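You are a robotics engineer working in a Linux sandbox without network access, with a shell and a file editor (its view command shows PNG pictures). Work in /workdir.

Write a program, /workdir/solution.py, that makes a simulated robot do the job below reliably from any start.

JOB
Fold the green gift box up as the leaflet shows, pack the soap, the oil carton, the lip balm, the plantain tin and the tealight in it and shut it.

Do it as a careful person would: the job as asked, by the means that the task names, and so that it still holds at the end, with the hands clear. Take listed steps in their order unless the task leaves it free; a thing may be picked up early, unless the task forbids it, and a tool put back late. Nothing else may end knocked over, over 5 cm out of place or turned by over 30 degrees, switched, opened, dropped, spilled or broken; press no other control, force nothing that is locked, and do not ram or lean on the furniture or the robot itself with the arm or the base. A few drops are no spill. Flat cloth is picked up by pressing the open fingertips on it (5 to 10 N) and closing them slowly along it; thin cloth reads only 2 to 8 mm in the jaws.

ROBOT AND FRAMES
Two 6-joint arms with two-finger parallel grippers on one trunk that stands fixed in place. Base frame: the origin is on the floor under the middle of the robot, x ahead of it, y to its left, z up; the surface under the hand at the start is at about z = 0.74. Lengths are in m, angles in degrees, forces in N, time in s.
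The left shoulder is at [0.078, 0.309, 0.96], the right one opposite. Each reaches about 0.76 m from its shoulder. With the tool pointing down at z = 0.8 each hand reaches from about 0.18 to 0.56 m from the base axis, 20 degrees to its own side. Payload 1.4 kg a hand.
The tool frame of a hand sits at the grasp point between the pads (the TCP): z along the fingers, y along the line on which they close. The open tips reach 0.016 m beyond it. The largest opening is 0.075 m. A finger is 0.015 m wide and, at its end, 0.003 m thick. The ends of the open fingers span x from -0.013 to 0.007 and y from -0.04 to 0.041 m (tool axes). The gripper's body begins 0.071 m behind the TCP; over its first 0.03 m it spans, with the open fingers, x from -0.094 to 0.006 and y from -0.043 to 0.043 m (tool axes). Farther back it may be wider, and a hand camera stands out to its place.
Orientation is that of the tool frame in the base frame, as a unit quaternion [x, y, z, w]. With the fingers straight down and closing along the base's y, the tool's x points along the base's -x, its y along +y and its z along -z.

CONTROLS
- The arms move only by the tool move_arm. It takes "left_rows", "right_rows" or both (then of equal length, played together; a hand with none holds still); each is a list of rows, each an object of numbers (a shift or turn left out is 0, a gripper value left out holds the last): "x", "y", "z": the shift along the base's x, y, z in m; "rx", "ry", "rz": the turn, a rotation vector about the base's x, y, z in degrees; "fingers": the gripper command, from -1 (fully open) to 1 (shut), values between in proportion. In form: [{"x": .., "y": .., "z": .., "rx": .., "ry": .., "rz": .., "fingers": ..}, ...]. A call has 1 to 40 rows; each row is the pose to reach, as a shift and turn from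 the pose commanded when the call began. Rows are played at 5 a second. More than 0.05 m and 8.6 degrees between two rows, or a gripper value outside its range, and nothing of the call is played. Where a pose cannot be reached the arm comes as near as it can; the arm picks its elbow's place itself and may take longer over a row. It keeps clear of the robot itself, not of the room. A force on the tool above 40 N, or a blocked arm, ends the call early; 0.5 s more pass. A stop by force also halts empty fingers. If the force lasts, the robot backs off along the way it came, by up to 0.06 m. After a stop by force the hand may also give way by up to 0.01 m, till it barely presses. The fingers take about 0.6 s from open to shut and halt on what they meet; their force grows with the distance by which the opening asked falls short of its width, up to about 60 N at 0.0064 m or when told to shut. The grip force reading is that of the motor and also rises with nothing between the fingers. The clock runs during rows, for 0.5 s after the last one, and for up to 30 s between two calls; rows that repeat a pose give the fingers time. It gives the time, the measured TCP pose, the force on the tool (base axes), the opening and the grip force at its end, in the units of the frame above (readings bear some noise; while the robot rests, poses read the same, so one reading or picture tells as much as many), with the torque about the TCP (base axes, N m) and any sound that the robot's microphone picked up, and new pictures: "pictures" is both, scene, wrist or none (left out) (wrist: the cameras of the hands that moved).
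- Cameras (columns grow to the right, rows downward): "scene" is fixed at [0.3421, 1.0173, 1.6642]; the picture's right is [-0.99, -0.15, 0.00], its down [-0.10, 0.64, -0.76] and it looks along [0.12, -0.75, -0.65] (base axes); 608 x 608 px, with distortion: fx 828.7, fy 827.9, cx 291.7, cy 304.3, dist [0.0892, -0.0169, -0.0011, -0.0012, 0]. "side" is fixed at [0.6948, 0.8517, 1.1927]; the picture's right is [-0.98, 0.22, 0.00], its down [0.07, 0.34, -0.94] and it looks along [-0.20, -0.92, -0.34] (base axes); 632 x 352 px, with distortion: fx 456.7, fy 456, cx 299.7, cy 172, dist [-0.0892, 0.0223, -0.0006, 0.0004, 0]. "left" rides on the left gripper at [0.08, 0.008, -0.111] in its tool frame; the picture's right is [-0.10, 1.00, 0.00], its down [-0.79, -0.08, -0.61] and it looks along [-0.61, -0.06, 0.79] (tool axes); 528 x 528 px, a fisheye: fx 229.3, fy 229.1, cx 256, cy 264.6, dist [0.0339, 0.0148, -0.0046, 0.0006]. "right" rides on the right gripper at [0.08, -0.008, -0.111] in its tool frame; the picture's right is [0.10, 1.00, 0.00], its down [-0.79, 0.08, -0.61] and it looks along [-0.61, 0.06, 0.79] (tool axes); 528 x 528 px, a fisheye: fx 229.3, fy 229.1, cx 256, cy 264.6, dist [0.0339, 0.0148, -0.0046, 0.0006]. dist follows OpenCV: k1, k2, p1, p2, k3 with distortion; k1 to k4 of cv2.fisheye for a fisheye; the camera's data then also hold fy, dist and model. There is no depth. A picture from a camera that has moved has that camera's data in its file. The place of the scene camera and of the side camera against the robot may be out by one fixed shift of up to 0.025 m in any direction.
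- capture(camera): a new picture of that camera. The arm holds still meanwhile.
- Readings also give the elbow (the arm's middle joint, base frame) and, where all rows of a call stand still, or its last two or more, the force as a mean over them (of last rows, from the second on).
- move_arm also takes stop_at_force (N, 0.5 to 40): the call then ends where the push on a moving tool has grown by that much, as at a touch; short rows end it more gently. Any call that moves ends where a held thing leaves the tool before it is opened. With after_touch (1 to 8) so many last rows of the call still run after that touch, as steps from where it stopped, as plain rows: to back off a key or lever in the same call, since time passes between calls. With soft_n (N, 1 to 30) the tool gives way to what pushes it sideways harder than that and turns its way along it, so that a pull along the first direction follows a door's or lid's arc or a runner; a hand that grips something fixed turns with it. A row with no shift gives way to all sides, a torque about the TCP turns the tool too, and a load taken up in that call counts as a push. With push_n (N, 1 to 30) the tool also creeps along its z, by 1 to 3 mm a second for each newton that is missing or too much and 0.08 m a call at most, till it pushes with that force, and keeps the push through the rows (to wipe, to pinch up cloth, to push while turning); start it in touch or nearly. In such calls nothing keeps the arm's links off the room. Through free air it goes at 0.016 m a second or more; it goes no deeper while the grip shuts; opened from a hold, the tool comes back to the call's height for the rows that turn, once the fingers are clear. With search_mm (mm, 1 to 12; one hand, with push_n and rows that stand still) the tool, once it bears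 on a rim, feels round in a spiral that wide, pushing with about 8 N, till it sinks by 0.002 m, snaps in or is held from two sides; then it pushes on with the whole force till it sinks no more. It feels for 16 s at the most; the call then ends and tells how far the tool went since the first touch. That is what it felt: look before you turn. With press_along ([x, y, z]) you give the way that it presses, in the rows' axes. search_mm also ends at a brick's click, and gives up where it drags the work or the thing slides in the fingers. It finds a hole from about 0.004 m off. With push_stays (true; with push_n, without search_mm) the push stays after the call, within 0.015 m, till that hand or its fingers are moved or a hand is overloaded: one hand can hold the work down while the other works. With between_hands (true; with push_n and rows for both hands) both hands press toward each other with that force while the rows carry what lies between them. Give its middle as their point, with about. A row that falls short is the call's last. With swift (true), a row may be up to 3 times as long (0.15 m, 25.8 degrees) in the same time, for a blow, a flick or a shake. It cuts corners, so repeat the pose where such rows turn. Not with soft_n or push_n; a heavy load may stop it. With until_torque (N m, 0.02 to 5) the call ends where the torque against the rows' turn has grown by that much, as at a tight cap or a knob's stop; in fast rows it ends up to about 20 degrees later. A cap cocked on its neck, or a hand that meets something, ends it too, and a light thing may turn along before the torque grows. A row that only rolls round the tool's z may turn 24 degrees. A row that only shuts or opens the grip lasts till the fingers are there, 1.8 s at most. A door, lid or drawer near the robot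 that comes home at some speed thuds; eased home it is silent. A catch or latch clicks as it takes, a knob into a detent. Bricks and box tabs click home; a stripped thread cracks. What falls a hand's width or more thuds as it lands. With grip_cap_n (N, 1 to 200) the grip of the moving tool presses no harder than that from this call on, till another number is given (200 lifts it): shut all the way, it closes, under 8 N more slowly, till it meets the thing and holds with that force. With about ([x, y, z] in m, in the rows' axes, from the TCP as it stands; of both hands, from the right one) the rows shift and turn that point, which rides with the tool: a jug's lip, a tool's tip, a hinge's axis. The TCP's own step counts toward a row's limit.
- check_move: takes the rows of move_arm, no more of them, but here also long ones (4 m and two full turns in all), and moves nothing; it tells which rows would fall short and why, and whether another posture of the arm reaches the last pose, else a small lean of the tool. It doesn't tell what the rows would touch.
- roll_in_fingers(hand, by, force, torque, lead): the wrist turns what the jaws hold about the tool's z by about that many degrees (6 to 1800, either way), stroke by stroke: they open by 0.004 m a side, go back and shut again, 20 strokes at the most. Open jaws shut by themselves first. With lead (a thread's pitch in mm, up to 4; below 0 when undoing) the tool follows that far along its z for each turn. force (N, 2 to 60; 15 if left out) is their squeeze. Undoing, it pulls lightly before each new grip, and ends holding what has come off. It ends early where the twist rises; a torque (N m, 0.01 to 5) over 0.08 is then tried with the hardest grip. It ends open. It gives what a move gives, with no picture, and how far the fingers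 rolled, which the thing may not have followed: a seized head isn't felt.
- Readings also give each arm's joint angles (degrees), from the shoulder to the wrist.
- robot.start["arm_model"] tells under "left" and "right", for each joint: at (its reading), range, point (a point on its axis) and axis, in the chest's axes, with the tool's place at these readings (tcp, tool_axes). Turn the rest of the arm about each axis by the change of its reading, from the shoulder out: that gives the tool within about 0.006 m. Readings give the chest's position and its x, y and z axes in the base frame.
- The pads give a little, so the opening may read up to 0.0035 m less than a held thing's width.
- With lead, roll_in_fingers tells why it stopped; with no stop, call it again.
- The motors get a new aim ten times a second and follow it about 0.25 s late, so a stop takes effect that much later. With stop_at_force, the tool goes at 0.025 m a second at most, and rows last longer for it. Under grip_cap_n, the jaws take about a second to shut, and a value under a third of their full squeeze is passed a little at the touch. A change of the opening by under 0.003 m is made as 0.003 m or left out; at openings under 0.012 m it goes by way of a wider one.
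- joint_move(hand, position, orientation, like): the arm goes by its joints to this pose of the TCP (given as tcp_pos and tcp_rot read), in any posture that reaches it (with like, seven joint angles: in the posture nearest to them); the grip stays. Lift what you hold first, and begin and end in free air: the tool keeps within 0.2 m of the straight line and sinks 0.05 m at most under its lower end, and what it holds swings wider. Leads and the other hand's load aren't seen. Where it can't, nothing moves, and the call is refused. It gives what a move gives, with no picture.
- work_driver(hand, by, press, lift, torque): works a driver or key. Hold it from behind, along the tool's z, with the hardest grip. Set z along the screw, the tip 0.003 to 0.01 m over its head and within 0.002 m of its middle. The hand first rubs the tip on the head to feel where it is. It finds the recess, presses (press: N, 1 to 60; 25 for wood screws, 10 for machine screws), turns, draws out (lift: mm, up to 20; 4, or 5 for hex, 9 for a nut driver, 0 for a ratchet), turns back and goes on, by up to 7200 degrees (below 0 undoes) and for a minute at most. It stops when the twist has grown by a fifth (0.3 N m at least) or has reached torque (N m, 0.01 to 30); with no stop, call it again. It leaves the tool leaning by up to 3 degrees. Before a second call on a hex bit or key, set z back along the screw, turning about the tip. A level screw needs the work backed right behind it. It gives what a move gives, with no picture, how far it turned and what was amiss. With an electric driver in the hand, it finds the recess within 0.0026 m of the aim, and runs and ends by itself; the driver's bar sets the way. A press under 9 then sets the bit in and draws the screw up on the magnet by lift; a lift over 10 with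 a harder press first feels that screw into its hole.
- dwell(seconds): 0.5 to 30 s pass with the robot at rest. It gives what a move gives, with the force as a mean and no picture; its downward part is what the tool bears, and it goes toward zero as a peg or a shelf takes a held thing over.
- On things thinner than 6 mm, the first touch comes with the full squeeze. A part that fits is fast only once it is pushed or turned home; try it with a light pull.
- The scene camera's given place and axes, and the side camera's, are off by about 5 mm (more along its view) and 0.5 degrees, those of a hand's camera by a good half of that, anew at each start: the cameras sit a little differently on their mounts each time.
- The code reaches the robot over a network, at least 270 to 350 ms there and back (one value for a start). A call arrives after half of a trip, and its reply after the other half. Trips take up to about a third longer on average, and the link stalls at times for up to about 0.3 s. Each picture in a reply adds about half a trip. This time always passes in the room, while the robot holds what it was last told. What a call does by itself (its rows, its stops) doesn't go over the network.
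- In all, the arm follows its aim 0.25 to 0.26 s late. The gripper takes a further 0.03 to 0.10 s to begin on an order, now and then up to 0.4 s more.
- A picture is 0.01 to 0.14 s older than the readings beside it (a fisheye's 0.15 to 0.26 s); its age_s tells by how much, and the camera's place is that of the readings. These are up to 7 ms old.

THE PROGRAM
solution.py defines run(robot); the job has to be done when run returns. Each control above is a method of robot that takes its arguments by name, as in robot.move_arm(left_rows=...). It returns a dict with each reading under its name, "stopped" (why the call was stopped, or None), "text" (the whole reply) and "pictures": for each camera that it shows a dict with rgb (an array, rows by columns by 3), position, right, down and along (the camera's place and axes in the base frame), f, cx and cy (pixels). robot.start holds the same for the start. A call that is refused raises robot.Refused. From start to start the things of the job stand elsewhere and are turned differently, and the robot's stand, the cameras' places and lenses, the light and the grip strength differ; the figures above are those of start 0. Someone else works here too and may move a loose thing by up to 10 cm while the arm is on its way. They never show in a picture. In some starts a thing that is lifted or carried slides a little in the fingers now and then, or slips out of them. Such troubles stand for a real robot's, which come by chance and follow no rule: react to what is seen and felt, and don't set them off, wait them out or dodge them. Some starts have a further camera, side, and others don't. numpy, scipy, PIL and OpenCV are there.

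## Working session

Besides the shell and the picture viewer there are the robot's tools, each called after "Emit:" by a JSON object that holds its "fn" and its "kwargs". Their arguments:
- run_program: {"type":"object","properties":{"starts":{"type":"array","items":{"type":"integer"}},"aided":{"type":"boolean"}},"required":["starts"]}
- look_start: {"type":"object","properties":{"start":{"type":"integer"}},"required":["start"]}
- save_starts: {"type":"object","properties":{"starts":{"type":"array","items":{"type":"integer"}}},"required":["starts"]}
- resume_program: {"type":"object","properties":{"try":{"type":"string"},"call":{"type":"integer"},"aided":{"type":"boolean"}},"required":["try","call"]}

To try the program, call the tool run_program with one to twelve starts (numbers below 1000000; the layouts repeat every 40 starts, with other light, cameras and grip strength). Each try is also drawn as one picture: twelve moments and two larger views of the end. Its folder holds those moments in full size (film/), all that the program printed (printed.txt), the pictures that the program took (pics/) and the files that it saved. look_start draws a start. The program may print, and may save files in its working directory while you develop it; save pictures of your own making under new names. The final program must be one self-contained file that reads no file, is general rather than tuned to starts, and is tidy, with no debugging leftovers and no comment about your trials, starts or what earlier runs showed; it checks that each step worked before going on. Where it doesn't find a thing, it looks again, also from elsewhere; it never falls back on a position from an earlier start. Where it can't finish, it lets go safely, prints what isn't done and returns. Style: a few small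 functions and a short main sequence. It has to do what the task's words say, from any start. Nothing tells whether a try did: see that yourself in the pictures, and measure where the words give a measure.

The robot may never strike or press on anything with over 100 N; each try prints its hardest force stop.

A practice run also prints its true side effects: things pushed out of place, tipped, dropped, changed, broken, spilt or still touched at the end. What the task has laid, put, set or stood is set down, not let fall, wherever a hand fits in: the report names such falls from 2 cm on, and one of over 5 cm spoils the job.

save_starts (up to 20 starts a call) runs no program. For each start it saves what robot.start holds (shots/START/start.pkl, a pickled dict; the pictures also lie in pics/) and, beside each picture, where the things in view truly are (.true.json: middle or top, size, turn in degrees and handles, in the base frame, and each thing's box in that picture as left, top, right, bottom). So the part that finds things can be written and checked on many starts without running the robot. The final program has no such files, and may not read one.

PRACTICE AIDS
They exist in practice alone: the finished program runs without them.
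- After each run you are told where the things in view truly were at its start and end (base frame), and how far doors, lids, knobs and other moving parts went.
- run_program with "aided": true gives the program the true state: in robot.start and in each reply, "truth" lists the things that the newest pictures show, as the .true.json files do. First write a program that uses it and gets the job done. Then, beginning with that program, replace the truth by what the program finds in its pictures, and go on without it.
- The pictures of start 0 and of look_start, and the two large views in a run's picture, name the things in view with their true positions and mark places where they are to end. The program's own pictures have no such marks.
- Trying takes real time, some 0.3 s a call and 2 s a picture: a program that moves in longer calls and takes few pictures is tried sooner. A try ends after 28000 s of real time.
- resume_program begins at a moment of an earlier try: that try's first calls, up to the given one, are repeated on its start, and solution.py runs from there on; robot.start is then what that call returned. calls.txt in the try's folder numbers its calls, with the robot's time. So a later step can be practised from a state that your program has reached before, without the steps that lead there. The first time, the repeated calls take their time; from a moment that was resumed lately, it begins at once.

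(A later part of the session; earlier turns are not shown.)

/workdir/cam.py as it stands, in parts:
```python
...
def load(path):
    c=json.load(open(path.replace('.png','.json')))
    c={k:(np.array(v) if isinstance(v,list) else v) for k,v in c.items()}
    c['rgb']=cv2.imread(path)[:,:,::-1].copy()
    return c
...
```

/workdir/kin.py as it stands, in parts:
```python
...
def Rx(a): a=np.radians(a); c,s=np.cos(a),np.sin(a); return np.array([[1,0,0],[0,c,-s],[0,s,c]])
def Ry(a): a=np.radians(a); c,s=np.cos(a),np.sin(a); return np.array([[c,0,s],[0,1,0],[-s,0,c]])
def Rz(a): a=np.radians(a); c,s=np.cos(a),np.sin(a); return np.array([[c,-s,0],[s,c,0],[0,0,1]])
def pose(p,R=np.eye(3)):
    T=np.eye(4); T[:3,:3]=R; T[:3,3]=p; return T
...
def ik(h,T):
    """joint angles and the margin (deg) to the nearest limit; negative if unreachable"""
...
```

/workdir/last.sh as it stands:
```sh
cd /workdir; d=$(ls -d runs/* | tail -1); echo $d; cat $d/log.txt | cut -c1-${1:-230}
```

Emit:
{"fn": "resume_program", "kwargs": {"try": "runs/014_start3", "call": 2, "aided": true}}

```text
start 3: the program ran to its end; ended at 59 s after 24 calls; force stops 0; side effects: none; picture: runs/022_start3/film.png
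truly, at the start (base frame, m): green gift box middle [0.477, 0.001, 0.741], turned 172.0 degrees; soap middle [0.408, 0.374, 0.75], turned 77.0 degrees; green gift box inside top [0.477, -0.001, 0.743], turned 172.0 degrees; oil carton middle [0.396, -0.38, 0.751], turned -65.0 degrees; lip balm middle [0.394, -0.317, 0.751], turned -94.0 degrees; plantain tin middle [0.339, 0.295, 0.749], turned -113.0 degrees; tealight middle [0.486, 0.3, 0.748], turned -102.0 degrees; green gift box right back ear middle [0.34, -0.071, 0.741], turned to 0.0 degrees (shut 90.0, open 0.0); green gift box right lid wing middle [0.337, -0.161, 0.741], turned to 0.0 degrees (shut 90.0, open 0.0); green gift box right side middle [0.353, 0.019, 0.741], turned to 0.0 degrees (shut 90.0, open 0.0); green gift box back wall middle [0.464, -0.089, 0.741], turned to -0.0 degrees (shut 90.0, open 0.0); green gift box right front ear middle [0.366, 0.11, 0.741], turned to -0.0 degrees (shut 90.0, open 0.0); green gift box lid middle [0.452, -0.175, 0.741], turned to -0.0 degrees (shut 90.0, open 0.0); green gift box lid flap middle [0.44, -0.255, 0.741], turned to 0.0 degrees (shut 90.0, open 0.0); green gift box front wall middle [0.491, 0.091, 0.741], turned to -0.0 degrees (shut 90.0, open 0.0); green gift box wall top middle [0.495, 0.119, 0.741], turned to -0.0 degrees (shut 90.0, open 0.0)
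truly, at the end (base frame, m): green gift box middle [0.475, 0.003, 0.742], turned 172.0 degrees; soap middle [0.408, 0.374, 0.75], turned 77.0 degrees; green gift box inside top [0.475, 0.001, 0.743], turned 172.0 degrees; oil carton middle [0.396, -0.38, 0.751], turned -65.0 degrees; lip balm middle [0.394, -0.317, 0.751], turned -94.0 degrees; plantain tin middle [0.339, 0.295, 0.749], turned -113.0 degrees; tealight middle [0.486, 0.3, 0.748], turned -102.0 degrees; green gift box lid flap middle [0.44, -0.253, 0.746], turned to 13.4 degrees (shut 90.0, open 0.0); green gift box lid middle [0.451, -0.173, 0.742], turned to -0.0 degrees (shut 90.0, open 0.0); green gift box right lid wing middle [0.337, -0.16, 0.742], turned to 0.2 degrees (shut 90.0, open 0.0); green gift box left lid wing middle [0.565, -0.191, 0.742], turned to 0.2 degrees (shut 90.0, open 0.0); green gift box back wall middle [0.463, -0.088, 0.742], turned to -0.0 degrees (shut 90.0, open 0.0); green gift box right back ear middle [0.338, -0.07, 0.742], turned to 0.0 degrees (shut 90.0, open 0.0); green gift box left back ear middle [0.588, -0.104, 0.742], turned to 0.0 degrees (shut 90.0, open 0.0); green gift box right side middle [0.35, 0.02, 0.742], turned to 0.0 degrees (shut 90.0, open 0.0); green gift box left side middle [0.6, -0.014, 0.742], turned to 0.1 degrees (shut 90.0, open 0.0)
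truly, parts that move: green gift box right back ear turns from 90 (shut) to 0 (open) degrees: 0 at the start, 0 to 0 on the way, 0 at the end; green gift box right lid wing turns from 90 (shut) to 0 (open) degrees: 0 at the start, 0 to 0.2 on the way, 0.2 at the end; green gift box right side turns from 90 (shut) to 0 (open) degrees: 0 at the start, 0 to 0 on the way, 0 at the end; green gift box back wall turns from 90 (shut) to 0 (open) degrees: -0 at the start, -0 to -0 on the way, -0 at the end; green gift box right front ear turns from 90 (shut) to 0 (open) degrees: -0 at the start, -0 to -0 on the way, -0 at the end; green gift box lid turns from 90 (shut) to 0 (open) degrees: -0 at the start, -0.1 to -0 on the way, -0 at the end; green gift box lid flap turns from 90 (shut) to 0 (open) degrees: 0 at the start, 0 to 37.8 on the way, 13.4 at the end; green gift box front wall turns from 90 (shut) to 0 (open) degrees: -0 at the start, -0 to -0 on the way, -0 at the end
```

```bash
cd /workdir; ./last.sh 200 | grep -v settle
```

```text
runs/022_start3
resumed /workdir/runs/014_start3/snaps.pkl 2
look right [ 0.4  0.6 -0.6  0.6  0.4  3. ] 188 239
7 down r [  -1.8 -233.4    0.5] [  -1.6 -281.2   -1.8] F [-0.  0. 18.] w 47.9 g 0.0 [0.477, 0.001] 172.0 0 {}
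8 grip r [  -2.2 -232.6    1. ] [  -2.1 -273.4   -0.9] F [-4. -4. 14.] w 40.8 g 6.5 [0.477, -0.001] 172.0 0 {}
9 lean r [  -3.9 -228.3    1. ] [  -3.3 -261.    21.8] F [-3. -4. 13.] w 38.8 g 0.0 [0.477, -0.001] 172.0 0 {'flap': 3}
10 back r [  -4.3 -232.1   28.2] [  -4.4 -287.9   28.9] F [ 6.  2. -3.] w 55.8 g 0.0 [0.477, -0.001] 172.0 0 {'flap': 3}
look right [ 0.5  0.6 -0.7  0.6  0.5  2.9] 172 241
15 down r [  -2.  -235.4    0.7] [  -2.3 -282.9   -1.7] F [ 2.  2. 19.] w 47.6 g 0.1 [0.477, -0.001] 172.0 0 {'flap': 3}
16 grip r [  -2.2 -234.5    1.5] [  -2.3 -272.9   -0.2] F [-6. -4. 11.] w 38.4 g 7.0 [0.476, -0.004] 172.0 0 {'flap': 4}
17 lean r [  -4.  -230.     1.4] [  -3.7 -262.    21.5] F [-3. -6. 14.] w 37.7 g 3.3 [0.476, -0.004] 172.0 0 {'flap': 38}
18 back r [  -3.5 -233.7   28.1] [  -3.8 -287.4   28.8] F [ 7.  2. -2.] w 53.7 g 0.1 [0.476, -0.005] 172.0 0 {'flap': 13}
look right [ 0.3  0.8 -0.8  0.5  0.3  2.8] 170 236
21 down r [   2.2 -231.7    4.5] [   2.3 -280.3    4.4] F [-2. -2. -3.] w 48.6 g 0.0 [0.476, -0.005] 172.0 0 {'flap': 13}
22 wedge38 r [  -3.9 -263.8   12. ] [  -3.9 -275.    12. ] F [-0. -0. -4.] w 11.2 g 0.0 [0.475, 0.003] 172.0 0 {'flap': 13}
23 wedge64 r [  -6.5 -251.7   22.7] [  -6.4 -258.2   22.8] F [-1. -2. -5.] w 6.5 g 0.1 [0.475, 0.003] 172.0 0 {'flap': 13}
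24 wedge90 r [  -6.1 -238.7   26.9] [  -6.1 -240.4   26.9] F [-6. -3.  0.] w 1.7 g 0.0 [0.475, 0.003] 172.0 0 {'flap': 13}
25 over r [  -1.  -213.5   21.5] [  -1.  -213.5   21.5] F [-9. -6.  2.] w 0.0 g 41.7 [0.475, 0.003] 172.0 0 {'flap': 13}
26 up r [   2.6 -230.4   71. ] [   2.6 -246.4   71. ] F [-2.  0. -3.] w 16.0 g 0.0 [0.475, 0.003] 172.0 0 {'flap': 13}
```

```bash
cd /workdir; cat > /tmp/lay.py <<'E'
import sys; sys.path.insert(0,'/workdir')
import json
from kin import *
L=[]
for s in range(40):
    T={}
    for c in ('scene','left','right','side'):
        try:
            for t in json.load(open(f'/workdir/shots/{s}/pics/000_{c}.true.json'))['things']: T[t['name']]=t
        except FileNotFoundError: pass
    L.append(T)
def gp(w): return np.array([[x,g*(w*500+t),z] for g in (1,-1) for x,t,z in ((6,26,-55),(-88,26,-55))]+[[x,y,-71] for x in (-94,6) for y in (-43,43)]+[[95,0,-100]])/1e3
def score(h,B,mid,head,cs,beta,Lp,lean=34):
    m=99; out=Rz(head)@[1,0,0]
    for phi,w,r in ((-3,Lp+.01,0),(lean,Lp,0),(0,0,Lp-.018),(40,0,Lp-.018)):
        R=Rz(head)@Ry(-phi)@Rx(beta)@Rz(90*cs)@D; n=Rz(head)@Ry(-phi)
        T=B@pose(np.array([*mid,0.003])+n@[w/2,0,r]-R@[0,0,0.016],R)
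        P=gp(w)@T[:3,:3].T+T[:3,3]
        m=min(m,ik(h,T)[1],(P[:,2].min()-0.745)*1e3,((P[:,0]-0.17)*1e3)[P[:,2]>0.82].min(initial=99))
    return m
def best(B,mid,head,Lp,span=0.04):
    t=Rz(head)@[0,1,0]
    return max((round(score(h,B,np.array(mid)+t[:2]*o,head,cs,b,Lp)),-abs(b),h[0],cs,b,o) for h in ('left','right') for cs in (1,-1) for b in range(-40,41,10) for o in (-span,0,span))
if __name__=='__main__':
  for s,T in enumerate(L):
    b=T['green gift box']; B=pose([*b['centre'][:2],.74],Rz(b['yaw']-180))
    f=lambda r:'%4d %s%+d b%3d'%(r[0],r[2],r[3],r[4])
    print('%2d'%s,b['centre'][:2],round((b['yaw'])%360-180),'near',f(best(B,(-.1015,0),180,.0476)),'far',f(best(B,(.1015,0),0,.0476)),'flap',f(best(B,(0,-.2386),-90,.0374,.06)),'nw',f(best(B,(-.097,-.19),180,.04,.01)),'fw',f(best(B,(.097,-.19),0,.04,.01)))
E
python /tmp/lay.py
```

```text
 0 [0.472, -0.079] -18 near   29 r-1 b-30 far   27 r+1 b 30 flap   37 r+1 b 20 nw   22 r-1 b-30 fw   37 r+1 b 20
 1 [0.49, -0.077] -7 near   21 r-1 b-40 far   -7 r-1 b 30 flap   41 r+1 b 10 nw    6 r+1 b-20 fw    3 r+1 b 40
 2 [0.429, -0.002] 6 near   26 l+1 b 30 far   24 l-1 b-40 flap   41 r+1 b 10 nw    5 r+1 b-20 fw    3 r-1 b 10
 3 [0.477, 0.001] -8 near   24 r-1 b-40 far   -2 r-1 b 30 flap   37 r+1 b 20 nw   19 r-1 b-40 fw   27 r+1 b 30
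 4 [0.455, 0.0] -14 near   32 r-1 b-30 far   24 r+1 b 40 flap   37 r+1 b 20 nw   24 r-1 b-30 fw   37 r+1 b 20
 5 [0.418, -0.017] -13 near   32 r-1 b-30 far   32 r+1 b 30 flap   37 r+1 b 20 nw   22 r-1 b-10 fw   38 r+1 b 10
 6 [0.405, 0.042] -9 near   32 r-1 b-30 far   32 r+1 b 30 flap   36 r+1 b 20 nw   27 r-1 b-20 fw   39 r+1 b 10
 7 [0.479, 0.014] 10 near   24 l+1 b 40 far    5 l-1 b-40 flap   41 r+1 b 10 nw  -18 r+1 b-30 fw  -56 l+1 b-40
 8 [0.491, 0.003] -11 near   24 r-1 b-40 far   -2 r-1 b 30 flap   37 r+1 b 20 nw   23 r-1 b-40 fw   29 r+1 b 30
 9 [0.495, 0.099] -1 near    2 l+1 b 40 far  -40 l+1 b-40 flap   32 r+1 b 30 nw    7 r-1 b-40 fw  -21 r-1 b 40
10 [0.368, 0.068] 24 near   37 l+1 b 20 far   41 l-1 b-10 flap   41 r+1 b 10 nw   32 l+1 b 30 fw   24 l-1 b-40
11 [0.426, 0.08] -9 near   32 r-1 b-30 far   24 r+1 b 40 flap   32 r+1 b 30 nw   30 r-1 b-30 fw   37 r+1 b 20
12 [0.411, -0.019] 5 near   30 l+1 b 30 far   25 l-1 b-30 flap   41 r+1 b 10 nw   10 r+1 b-20 fw   25 r+1 b 30
13 [0.447, -0.054] 17 near   32 l+1 b 30 far   24 l-1 b-40 flap   41 r+1 b 10 nw   -4 r-1 b 30 fw  -41 r+1 b-10
14 [0.489, -0.061] -3 near   14 r-1 b-40 far  -18 r-1 b 40 flap   41 r+1 b 10 nw    1 r+1 b-20 fw  -15 r-1 b 10
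15 [0.524, 0.043] -13 near   24 r-1 b-40 far  -18 r-1 b 40 flap   32 r+1 b 30 nw   24 r-1 b-40 fw   21 r+1 b 40
16 [0.435, 0.009] -7 near   26 r-1 b-30 far   24 r+1 b 40 flap   37 r+1 b 20 nw   22 r-1 b-30 fw   36 r+1 b 20
17 [0.38, -0.008] 3 near   24 l+1 b 30 far   32 r+1 b 30 flap   41 r+1 b 10 nw   24 l+1 b 40 fw   36 r+1 b 20
18 [0.461, 0.069] 7 near   24 l+1 b 40 far   18 l-1 b-40 flap   37 r+1 b 20 nw    2 l+1 b 40 fw  -23 l+1 b-40
19 [0.448, 0.008] -6 near   24 r-1 b-40 far   16 r+1 b 40 flap   37 r+1 b 20 nw   22 r-1 b-40 fw   32 r+1 b 30
20 [0.339, -0.024] 16 near   14 r+1 b-20 far   41 l-1 b-10 flap   42 r+1 b  0 nw   24 l+1 b 40 fw   31 r+1 b  0
21 [0.422, 0.098] 15 near   32 l+1 b 30 far   37 l-1 b-20 flap   37 r+1 b 20 nw   24 l+1 b 40 fw   -6 l-1 b-40
22 [0.469, -0.05] 0 near   17 r-1 b-40 far  -14 r-1 b 30 flap   41 r+1 b 10 nw    2 r+1 b-20 fw   -8 r-1 b 10
23 [0.318, 0.046] 22 near    9 l+1 b 20 far   41 l-1 b-10 flap   41 r+1 b  0 nw   32 l+1 b 30 fw   31 l-1 b-30
24 [0.398, -0.106] -24 near   37 r-1 b-20 far   41 r+1 b 10 flap   40 r+1 b 10 nw   10 r-1 b 20 fw   29 r+1 b-10
25 [0.42, 0.094] -25 near   37 r-1 b-20 far   32 r+1 b 30 flap   32 l+1 b 20 nw   32 r-1 b-20 fw   41 r+1 b 10
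26 [0.463, 0.074] -1 near   23 r-1 b-40 far  -10 l+1 b-30 flap   37 r+1 b 20 nw   15 r-1 b-40 fw    7 r+1 b 40
27 [0.434, -0.01] -4 near   24 r-1 b-40 far   24 r+1 b 40 flap   39 r+1 b 10 nw   19 r-1 b-40 fw   32 r+1 b 20
28 [0.413, -0.029] -6 near   29 r-1 b-30 far   32 r+1 b 30 flap   39 r+1 b 10 nw   20 r-1 b-30 fw   36 r+1 b 10
29 [0.331, 0.074] -2 near   -2 l+1 b-30 far   37 l-1 b-10 flap   37 r+1 b 20 nw   -2 r+1 b-30 fw   37 r+1 b  0
30 [0.381, 0.021] -6 near   30 r-1 b-30 far   32 r+1 b 30 flap   37 r+1 b 20 nw   21 r-1 b-10 fw   37 r+1 b 10
31 [0.424, 0.103] -7 near   30 r-1 b-30 far   12 r+1 b 40 flap   32 r+1 b 30 nw   32 r-1 b-30 fw   37 r+1 b 20
32 [0.47, -0.08] 20 near   32 l+1 b 30 far   24 l-1 b-40 flap   41 r+1 b 10 nw   -6 r-1 b 30 fw  -56 r-1 b-40
33 [0.431, 0.047] 1 near   24 r-1 b-40 far   24 l-1 b-40 flap   37 r+1 b 20 nw   16 r-1 b-40 fw   24 r+1 b 40
34 [0.405, 0.019] -13 near   32 r-1 b-30 far   32 r+1 b 30 flap   36 r+1 b 20 nw   24 r-1 b-10 fw   39 r+1 b 10
35 [0.476, 0.052] -1 near   17 r-1 b-40 far  -22 r-1 b 40 flap   37 r+1 b 20 nw    9 r-1 b-40 fw   -5 r-1 b 30
36 [0.394, -0.103] -20 near   35 r-1 b-20 far   40 r+1 b 10 flap   41 r+1 b 10 nw   12 r-1 b 20 fw   29 r+1 b-10
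37 [0.451, -0.033] -12 near   28 r-1 b-30 far   24 r+1 b 40 flap   37 r+1 b 20 nw   23 r-1 b-30 fw   37 r+1 b 20
38 [0.477, 0.066] 6 near   24 l+1 b 40 far   -2 l+1 b-30 flap   37 r+1 b 20 nw   -3 r+1 b-30 fw  -40 l+1 b-40
39 [0.367, 0.033] 3 near   12 l+1 b 10 far   37 l-1 b-20 flap   37 r+1 b 10 nw   24 l+1 b 40 fw   36 r+1 b 20
```

```bash
cd /workdir; ls; wc -l *.py; cat lib.py; cat ops.py; cat solution.py; cat last.sh
```

```text
__pycache__
box.py
cam.py
coll.py
finger.py
fit0.py
kin.py
last.sh
lib.py
mont.py
ops.py
pics
runs
shots
solution.py
start0
v
   98 box.py
   47 cam.py
   30 coll.py
   24 finger.py
   48 fit0.py
   42 kin.py
  150 lib.py
   11 mont.py
   44 ops.py
    7 solution.py
  501 total
import numpy as np, pickle, time
from scipy.spatial.transform import Rotation as Rot
from kin import *
np.set_printoptions(precision=4,suppress=True,linewidth=200)
HANDS=('left','right')
def rv(R): return Rot.from_matrix(R).as_rotvec(degrees=True)
def rm(v): return Rot.from_rotvec(v,degrees=True).as_matrix()
def read(r,h): return pose(r[h+'_tcp_pos'],Rot.from_quat(r[h+'_tcp_rot']).as_matrix())
def lerp(A,B,s): return pose(A[:3,3]+s*(B[:3,3]-A[:3,3]),rm(s*rv(B[:3,:3]@A[:3,:3].T))@A[:3,:3])
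def dist(A,B): return np.linalg.norm(A[:3,3]-B[:3,3]),np.linalg.norm(rv(A[:3,:3]@B[:3,:3].T))
class Bot:
    def __init__(s,robot):
        s.robot=robot; s.r=robot.start; s.cmd={h:read(s.r,h) for h in HANDS}; s.log=[]; s.n=0; s.parts={}
    def dense(s,h,ways,step,turn):
        out=[]; A=s.cmd[h]
        for B in ways:
            d,a=dist(A,B); n=int(max(d/step,a/turn))+1
            out+=[lerp(A,B,k/n) for k in range(1,n+1)]; A=B
        return out
    def play(s,paths,f=None,pic='none',**kw):
        n=max(len(p) for p in paths.values()); f=f or {}
        for k in range(0,n,40):
            args={}
            for h,p in paths.items():
                p=(p+[p[-1]]*n)[k:min(n,k+40)]; C=s.cmd[h]
                args[h+'_rows']=[dict(zip(['x','y','z','rx','ry','rz'],map(float,np.r_[T[:3,3]-C[:3,3],rv(T[:3,:3]@C[:3,:3].T)]))) for T in p]
                if h in f:
                    g=(list(f[h])+[f[h][-1]]*n)[k:] if np.ndim(f[h]) else [f[h]]*40
                    for r,v in zip(args[h+'_rows'],g): r['fingers']=float(v)
                s.cmd[h]=p[-1]
            s.note(s.robot.move_arm(**args,pictures=pic if k+40>=n else 'none',**kw))
            extra=[l for l in s.r['text'].split('\n') if not l.startswith(('left_','right_','chest','time','left joints allow','right joints allow','stops so far'))]
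            if extra and not s.r['stopped']: say('NOTE',s.n,extra)
            if s.r['stopped'] or 'out of reach' in s.r['text']:
                say('STOP',s.n,s.r['stopped']); raise Exception('stop')
                for h in paths: s.cmd[h]=read(s.r,h)
                break
        return s.r
    def note(s,r):
        s.r={**s.r,**r}; r=s.r; s.n+=1
        for t in r.get('truth',[]): s.parts[t['name'].replace('green gift box','').strip() or 'box']=t
        s.log.append(dict(r,n=s.n,cmd={h:c.copy() for h,c in s.cmd.items()},pictures={k:{a:b for a,b in v.items() if a!='rgb'} for k,v in r['pictures'].items()}))
    def go(s,h,*ways,f=None,pic='none',step=0.035,turn=7,hold=1,**kw):
        p=s.dense(h,ways,step,turn)
        return s.play({h:p+[p[-1]]*hold},None if f is None else {h:f},pic,**kw)
    def cap(s,c):
        r=s.robot.capture(camera=c); s.note(r); return r['pictures'][c]
    def save(s): pickle.dump(s.log,open('log.pkl','wb'))
from box import *
import cam
BAND=np.array([0.45,1.3,0.9,0.65,0.55,0.7])
TIP=0.016
_log=[]
def say(*a):
    open('log.txt','a').write(' '.join(str(x) for x in a)+'\n')
class Arm(Bot):
    def __init__(s,robot):
        super().__init__(robot)
        s.delta={h:np.zeros(6) for h in HANDS}; s.ff={h:np.zeros(6) for h in HANDS}; s.goal={h:s.cmd[h] for h in HANDS}
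        s.mount={h:np.zeros(3) for h in HANDS}; s.ang={}; s.B=np.eye(4); s.truth(s.r)
    def truth(s,r):
        pts=[]
        for t in r.get('truth',[]):
            n=t['name'].replace('green gift box','').strip()
            if n in TRUE: s.ang[TRUE[n]]=t['now']
            if n=='': s.box=t; s.B=pose([*t['centre'][:2],TABLE],Rz(t['yaw']-180))
    def note(s,r): super().note(r); s.truth(r)
    def q(s,h): return ik(h,read(s.r,h))[0]
    def now(s,h): return fk(h,s.q(h)+s.delta[h])
    def look(s,h,c=None):
        c=c or s.cap(h); Tr=read(s.r,h); M=np.linalg.inv(Tr)@camT(c)@s.mount[h]; q=s.q(h)
        f=lambda x:stack(np.linalg.inv(fk(h,q+x)@M)@s.B,s.ang)
        first=not s.delta[h].any()
        x,cov,n,m=fit([(c,f)],s.delta[h],np.eye(6)*(9 if first else .5),(25,20,12,7,4,3,2) if first else (10,6,4,3,2))
        s.delta[h]=x; say('look',h,x.round(1),n,m); cv2.imwrite(f'look{s.n:03d}_{h}.png',draw(c,f(x)))
    def plan(s,h,ways,step=0.03,turn=6,comp=1):
        out=[]; A=s.goal[h]; qp=ik(h,A)[0]; worst=99
        for Bn in ways:
            d,a=dist(A,Bn); n=int(max(d/step,a/turn))+1
            for k in range(1,n+1):
                q,m=ik(h,lerp(A,Bn,k/n)); worst=min(worst,m); dq=q-qp; qp=q
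                s.ff[h]=np.clip(s.ff[h]+dq*6,-BAND,BAND)*comp
                out.append(fk(h,q-s.delta[h]+s.ff[h]))
            A=Bn
        if worst<3: say('margin',h,worst)
        s.goal[h]=A
        return s.dense(h,out,0.048,8.3)
    def move(s,h,*ways,f=None,pic='none',step=0.03,turn=6,hold=1,**kw):
        p=s.plan(h,ways,step,turn)
        s.play({h:p+[p[-1]]*hold},None if f is None else {h:f},pic,**kw)
        if pic=='wrist': s.look(h,s.r['pictures'][h])
    def settle(s,h,n=3,tol=0.0012):
        for _ in range(n):
            e=ik(h,s.goal[h])[0]-s.delta[h]-s.q(h); err=(s.now(h)@[0,0,TIP,1]-s.goal[h]@[0,0,TIP,1])[:3]
            qc=ik(h,s.cmd[h])[0]; say(' settle',h,(err*1e3).round(1),'e',e.round(1),'lead',(qc-s.q(h)).round(1))
            if np.linalg.norm(err)<tol: break
            lead=qc-s.q(h); new=np.where(abs(e)>0.08,e+np.sign(e)*np.maximum(BAND*.9,lead*np.sign(e)),lead)
            s.ff[h]=np.clip(new-e,-BAND,BAND); s.go(h,fk(h,s.q(h)+new),hold=1)
    def at(s,p,R,tip=(0,0,TIP)):
        return s.B@pose(np.array(p)-R@tip,R)
    def tip(s,h,tip=(0,0,TIP)): return ((np.linalg.inv(s.B)@s.now(h)@[*tip,1])[:3]*1e3).round(1)
    def tell(s,h,tag='',tip=(0,0,TIP)):
        say(s.n,tag,h[0],'tip',s.tip(h,tip),'F',np.round(s.r[h+'_ft_force'],1),'w',s.r[h+'_width'],'box',s.box['centre'],s.box['yaw'],s.box['tilt'],{k:v for k,v in s.ang.items() if abs(v)>0.5})
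K=np.radians([80,80,80,30,10,10.])
FLEX=np.zeros(6)
def Way(T,w,N=0,tip=(0,0,TIP)):
    F=np.array([0,0,-N]) if np.ndim(N)==0 else np.array(N,float)
    return T,w,np.r_[F,np.cross(T[:3,:3]@tip,F)]
def run_ways(s,h,*ways,pic='none',step=0.03,turn=6,hold=1,comp=1,**kw):
    A,wa,La=s.goal[h],s.w[h],s.load[h]; rows=[];fs=[]; worst=99; C=s.cmd[h]
    aim=lambda q,L:q-s.delta[h]+(jac(h,q).T@L)*(1/K+FLEX)
    qp=ik(h,A)[0]
    for Bn,wb,Lb in ways:
        d,a=dist(A,Bn); n=int(max(d/step,a/turn,np.linalg.norm((Lb-La)[:3])/4,abs(wb-wa)/0.03))+1
        for k in range(1,n+1):
            t=k/n; q,m=ik(h,lerp(A,Bn,t)); worst=min(worst,m)
            s.ff[h]=np.clip(s.ff[h]+(q-qp)*6,-BAND,BAND)*comp; qp=q
            T=fk(h,aim(q,La+t*(Lb-La))+s.ff[h]); d,a=dist(C,T); m=int(max(d/0.048,a/8.3))+1
            rows+=[lerp(C,T,j/m) for j in range(1,m+1)]; fs+=[np.clip(1-(wa+t*(wb-wa))/0.0375,-1,1)]*m; C=T
        A,wa,La=Bn,wb,Lb
    if worst<3: say('margin',h,worst)
    s.goal[h],s.w[h],s.load[h]=A,wa,La
    s.play({h:rows+[rows[-1]]*hold},{h:fs},pic,**kw)
Arm.run=run_ways
def true_cam(s,h,c):
    Tr=read(s.r,h); M=np.linalg.inv(Tr)@camT(c)@s.mount[h]; T0=s.now(h)
    g=lambda x:T0@pose(x[:3]*1e-3,rm(x[3:]))
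    x,cov,n,m=fit([(c,lambda x:stack(np.linalg.inv(g(x)@M)@s.B,s.ang))],np.zeros(6),np.diag([100,100,100,4,4,4.]),(14,10,6,4,3,2))
    return g(x),n
Arm.true_cam=true_cam
import copy, glob
KEEP=('w','load','cmd','delta','ff','goal','mount','ang','B','n','box')
def _snap(fn):
    def g(s,*a,**k):
        out=fn(s,*a,**k); s.snaps[s.n]=(s.r['time'],s.r['left_tcp_pos'],s.r['right_tcp_pos'],copy.deepcopy({k:getattr(s,k) for k in KEEP})); return out
    return g
for _n in ('run','move','settle','look','cap','go'): setattr(Arm,_n,_snap(getattr(Arm,_n)))
def start(robot,exp):
    b=Arm(robot); b.snaps={}; b.w={h:0.075 for h in HANDS}; b.load={h:np.zeros(6) for h in HANDS}; 
    if robot.start['time']==0:
        import finger
        for h in HANDS:
            c=robot.start['pictures'][h]; M=np.linalg.inv(read(robot.start,h))@camT(c); b.mount[h]=np.linalg.inv(M)@finger.mount(c,M,robot.start[h+'_width'])[0]
    if robot.start['time']>0:
        for f in sorted(glob.glob('/workdir/runs/*/snaps.pkl'))[::-1]:
            S=pickle.load(open(f,'rb')); hit=[v for v in S.values() if v[0]==robot.start['time'] and np.allclose(v[1],robot.start['left_tcp_pos'],atol=3e-4) and np.allclose(v[2],robot.start['right_tcp_pos'],atol=3e-4)]
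            if hit: b.__dict__.update(hit[-1][3]); say('resumed',f,b.n); break
        else: raise Exception('no snapshot')
    try: exp(b)
    finally: b.save(); pickle.dump(b.snaps,open('snaps.pkl','wb'))
from lib import *
def frame(head,cs,beta,phi):
    """tool rotation: closing line across a crease whose outward heading is head; leaning inward by phi"""
    return Rz(head)@Ry(-phi)@Rx(beta)@Rz(90*cs)@D
def anchored(b,p,head,cs,beta,phi,w,N=0,z=CARD,wcmd=None):
    R=frame(head,cs,beta,phi); n=Rz(head)@Ry(-phi)@[1,0,0]; tip=R.T@(-n*(w/2+0.0012))+[-0.002,0,TIP]
    return Way(b.at([*p,z],R,tip),w if wcmd is None else wcmd,N,tip)
def tips(b,h):
    w=b.r[h+'_width']; return [b.tip(h,(-0.002,g*w/2,TIP)) for g in (1,-1)]
def tell(b,h,tag):
    A,C=tips(b,h); say(b.n,tag,h[0],A,C,'F',np.round(b.r[h+'_ft_force']),'w %.1f'%(b.r[h+'_width']*1e3),'g',b.r[h+'_gripper_force'],b.box['centre'][:2],b.box['yaw'],b.box['tilt'],{k:round(v) for k,v in b.ang.items() if abs(v)>0.7})
def crop(b,h,name):
    cv2.imwrite(name+'.png',b.r['pictures'][h]['rgb'][:,:,::-1])
def lift(b,h,mid,head,L,th0,cs,beta,N=13,H=2,lean=34,cap=6):
    out=Rz(head)@[1,0,0]; mid=np.array(mid,float)
    def A(d,phi,w,N=0,z=CARD,H=0,wcmd=None):
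        return anchored(b,mid-out[:2]*(d+0.0012),head,cs,beta,phi,w,N*np.array([0,0,-1.])-H*b.B[:3,:3]@out,z,wcmd)
    run=L*np.cos(np.radians(th0)); d=0.005; w=d+run+0.006
    b.run(h,A(d,-3,w,z=0.03),hold=2,pic='wrist',grip_cap_n=200); b.look(h,b.r['pictures'][h])
    b.run(h,A(d,-3,w,z=0.010),step=0.008,hold=0); b.settle(h,2)
    b.run(h,A(d,-3,w),A(d,-3,w,2),A(d,-3,w,4),A(d,-3,w,7),A(d,-3,w,10),A(d,-3,w,N),step=0.004,hold=0); tell(b,h,'down')
    t=np.array(tips(b,h))/1e3-[*mid,0]; d=-(t@out).min(); mid+=(t.mean(0)-out*(t.mean(0)@out))[:2]
    w1=d+run-0.003
    b.run(h,*[A(d,-3,x,N,H=H) for x in np.linspace(w,w1,5)[1:]],hold=1); tell(b,h,'grip'); w=w1
    for _ in range(2):
        if b.r[h+'_gripper_force']>5.5: break
        w-=0.0031; b.run(h,A(d,-3,w,N,H=H),hold=2); tell(b,h,'more')
    b.run(h,*[A(d,phi,w,N,H=H) for phi in (-2,-1,0,1.5,3,5,7,9,12,15,18,21,24,27,30,lean)],hold=0); tell(b,h,'lean')
    b.run(h,A(d,lean,w+.012,3),A(d,lean,w+.016,3),A(d+.002,lean*.7,w+.016,0,z=0.012),A(d+.004,0,w+.016,z=0.03),hold=1); tell(b,h,'back')
def crease(b,h,mid,head,L,th0,cs,beta,top=128):
    out=Rz(head)@[1,0,0]; mid=np.array(mid,float)
    def A(x,z,w,phi=0,N=0,wcmd=None): return anchored(b,mid+out[:2]*(x-0.0012),head,cs,beta,phi,w,N,z,wcmd)
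    t=np.radians(th0); depth=min(0.018,L*np.sin(t)-0.002); z=L*np.sin(t)+0.0014-depth
    x0=(z-0.0035)/np.tan(t)-0.006; w=L*np.cos(t)+0.006-x0
    b.run(h,A(x0,0.035+z,w),hold=2,pic='wrist'); b.look(h,b.r['pictures'][h])
    b.run(h,A(x0,z+.001,w),step=0.008,hold=0); b.settle(h,1); tell(b,h,'down')
    for ths in np.array_split(np.linspace(th0,90,10),3):
        ways=[]
        for t in np.radians(ths):
            w=depth/np.tan(t)+CARD/np.sin(t)-0.001; ways+=[A(L*np.cos(t)+0.0014*np.sin(t)-w,L*np.sin(t)+0.0014-depth,w,N=2)]*2
        b.run(h,*ways,hold=0); tell(b,h,'wedge%d'%ths[-1])
    r=L-depth; P=lambda phi,w,r=r,wcmd=None:A(-r*np.sin(np.radians(phi))-w/2*np.cos(np.radians(phi)),0.0014+r*np.cos(np.radians(phi))-w/2*np.sin(np.radians(phi)),w,phi,0,wcmd)
    b.run(h,*[P(phi,CARD,wcmd=0) for phi in np.linspace(0,top-90,9)],hold=1); tell(b,h,'over')
    b.run(h,*[P(phi,CARD,wcmd=0) for phi in np.linspace(top-90,0,7)],P(0,0.016),P(0,0.016,L+0.03),hold=1,pic='wrist'); tell(b,h,'up')
import sys; sys.path.insert(0,'/workdir')
from ops import *
def run(robot): start(robot,exp)
def exp(b):
    for k in range(3):
        if b.ang['flap']<13: lift(b,'right',(0,-0.2386),-90,0.0374,b.ang['flap'],1,15)
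    if b.ang['flap']>10: crease(b,'right',(0,-0.2386),-90,0.0374,b.ang['flap'],1,15,135)
cd /workdir; d=$(ls -d runs/* | tail -1); echo $d; cat $d/log.txt | cut -c1-${1:-230}
```

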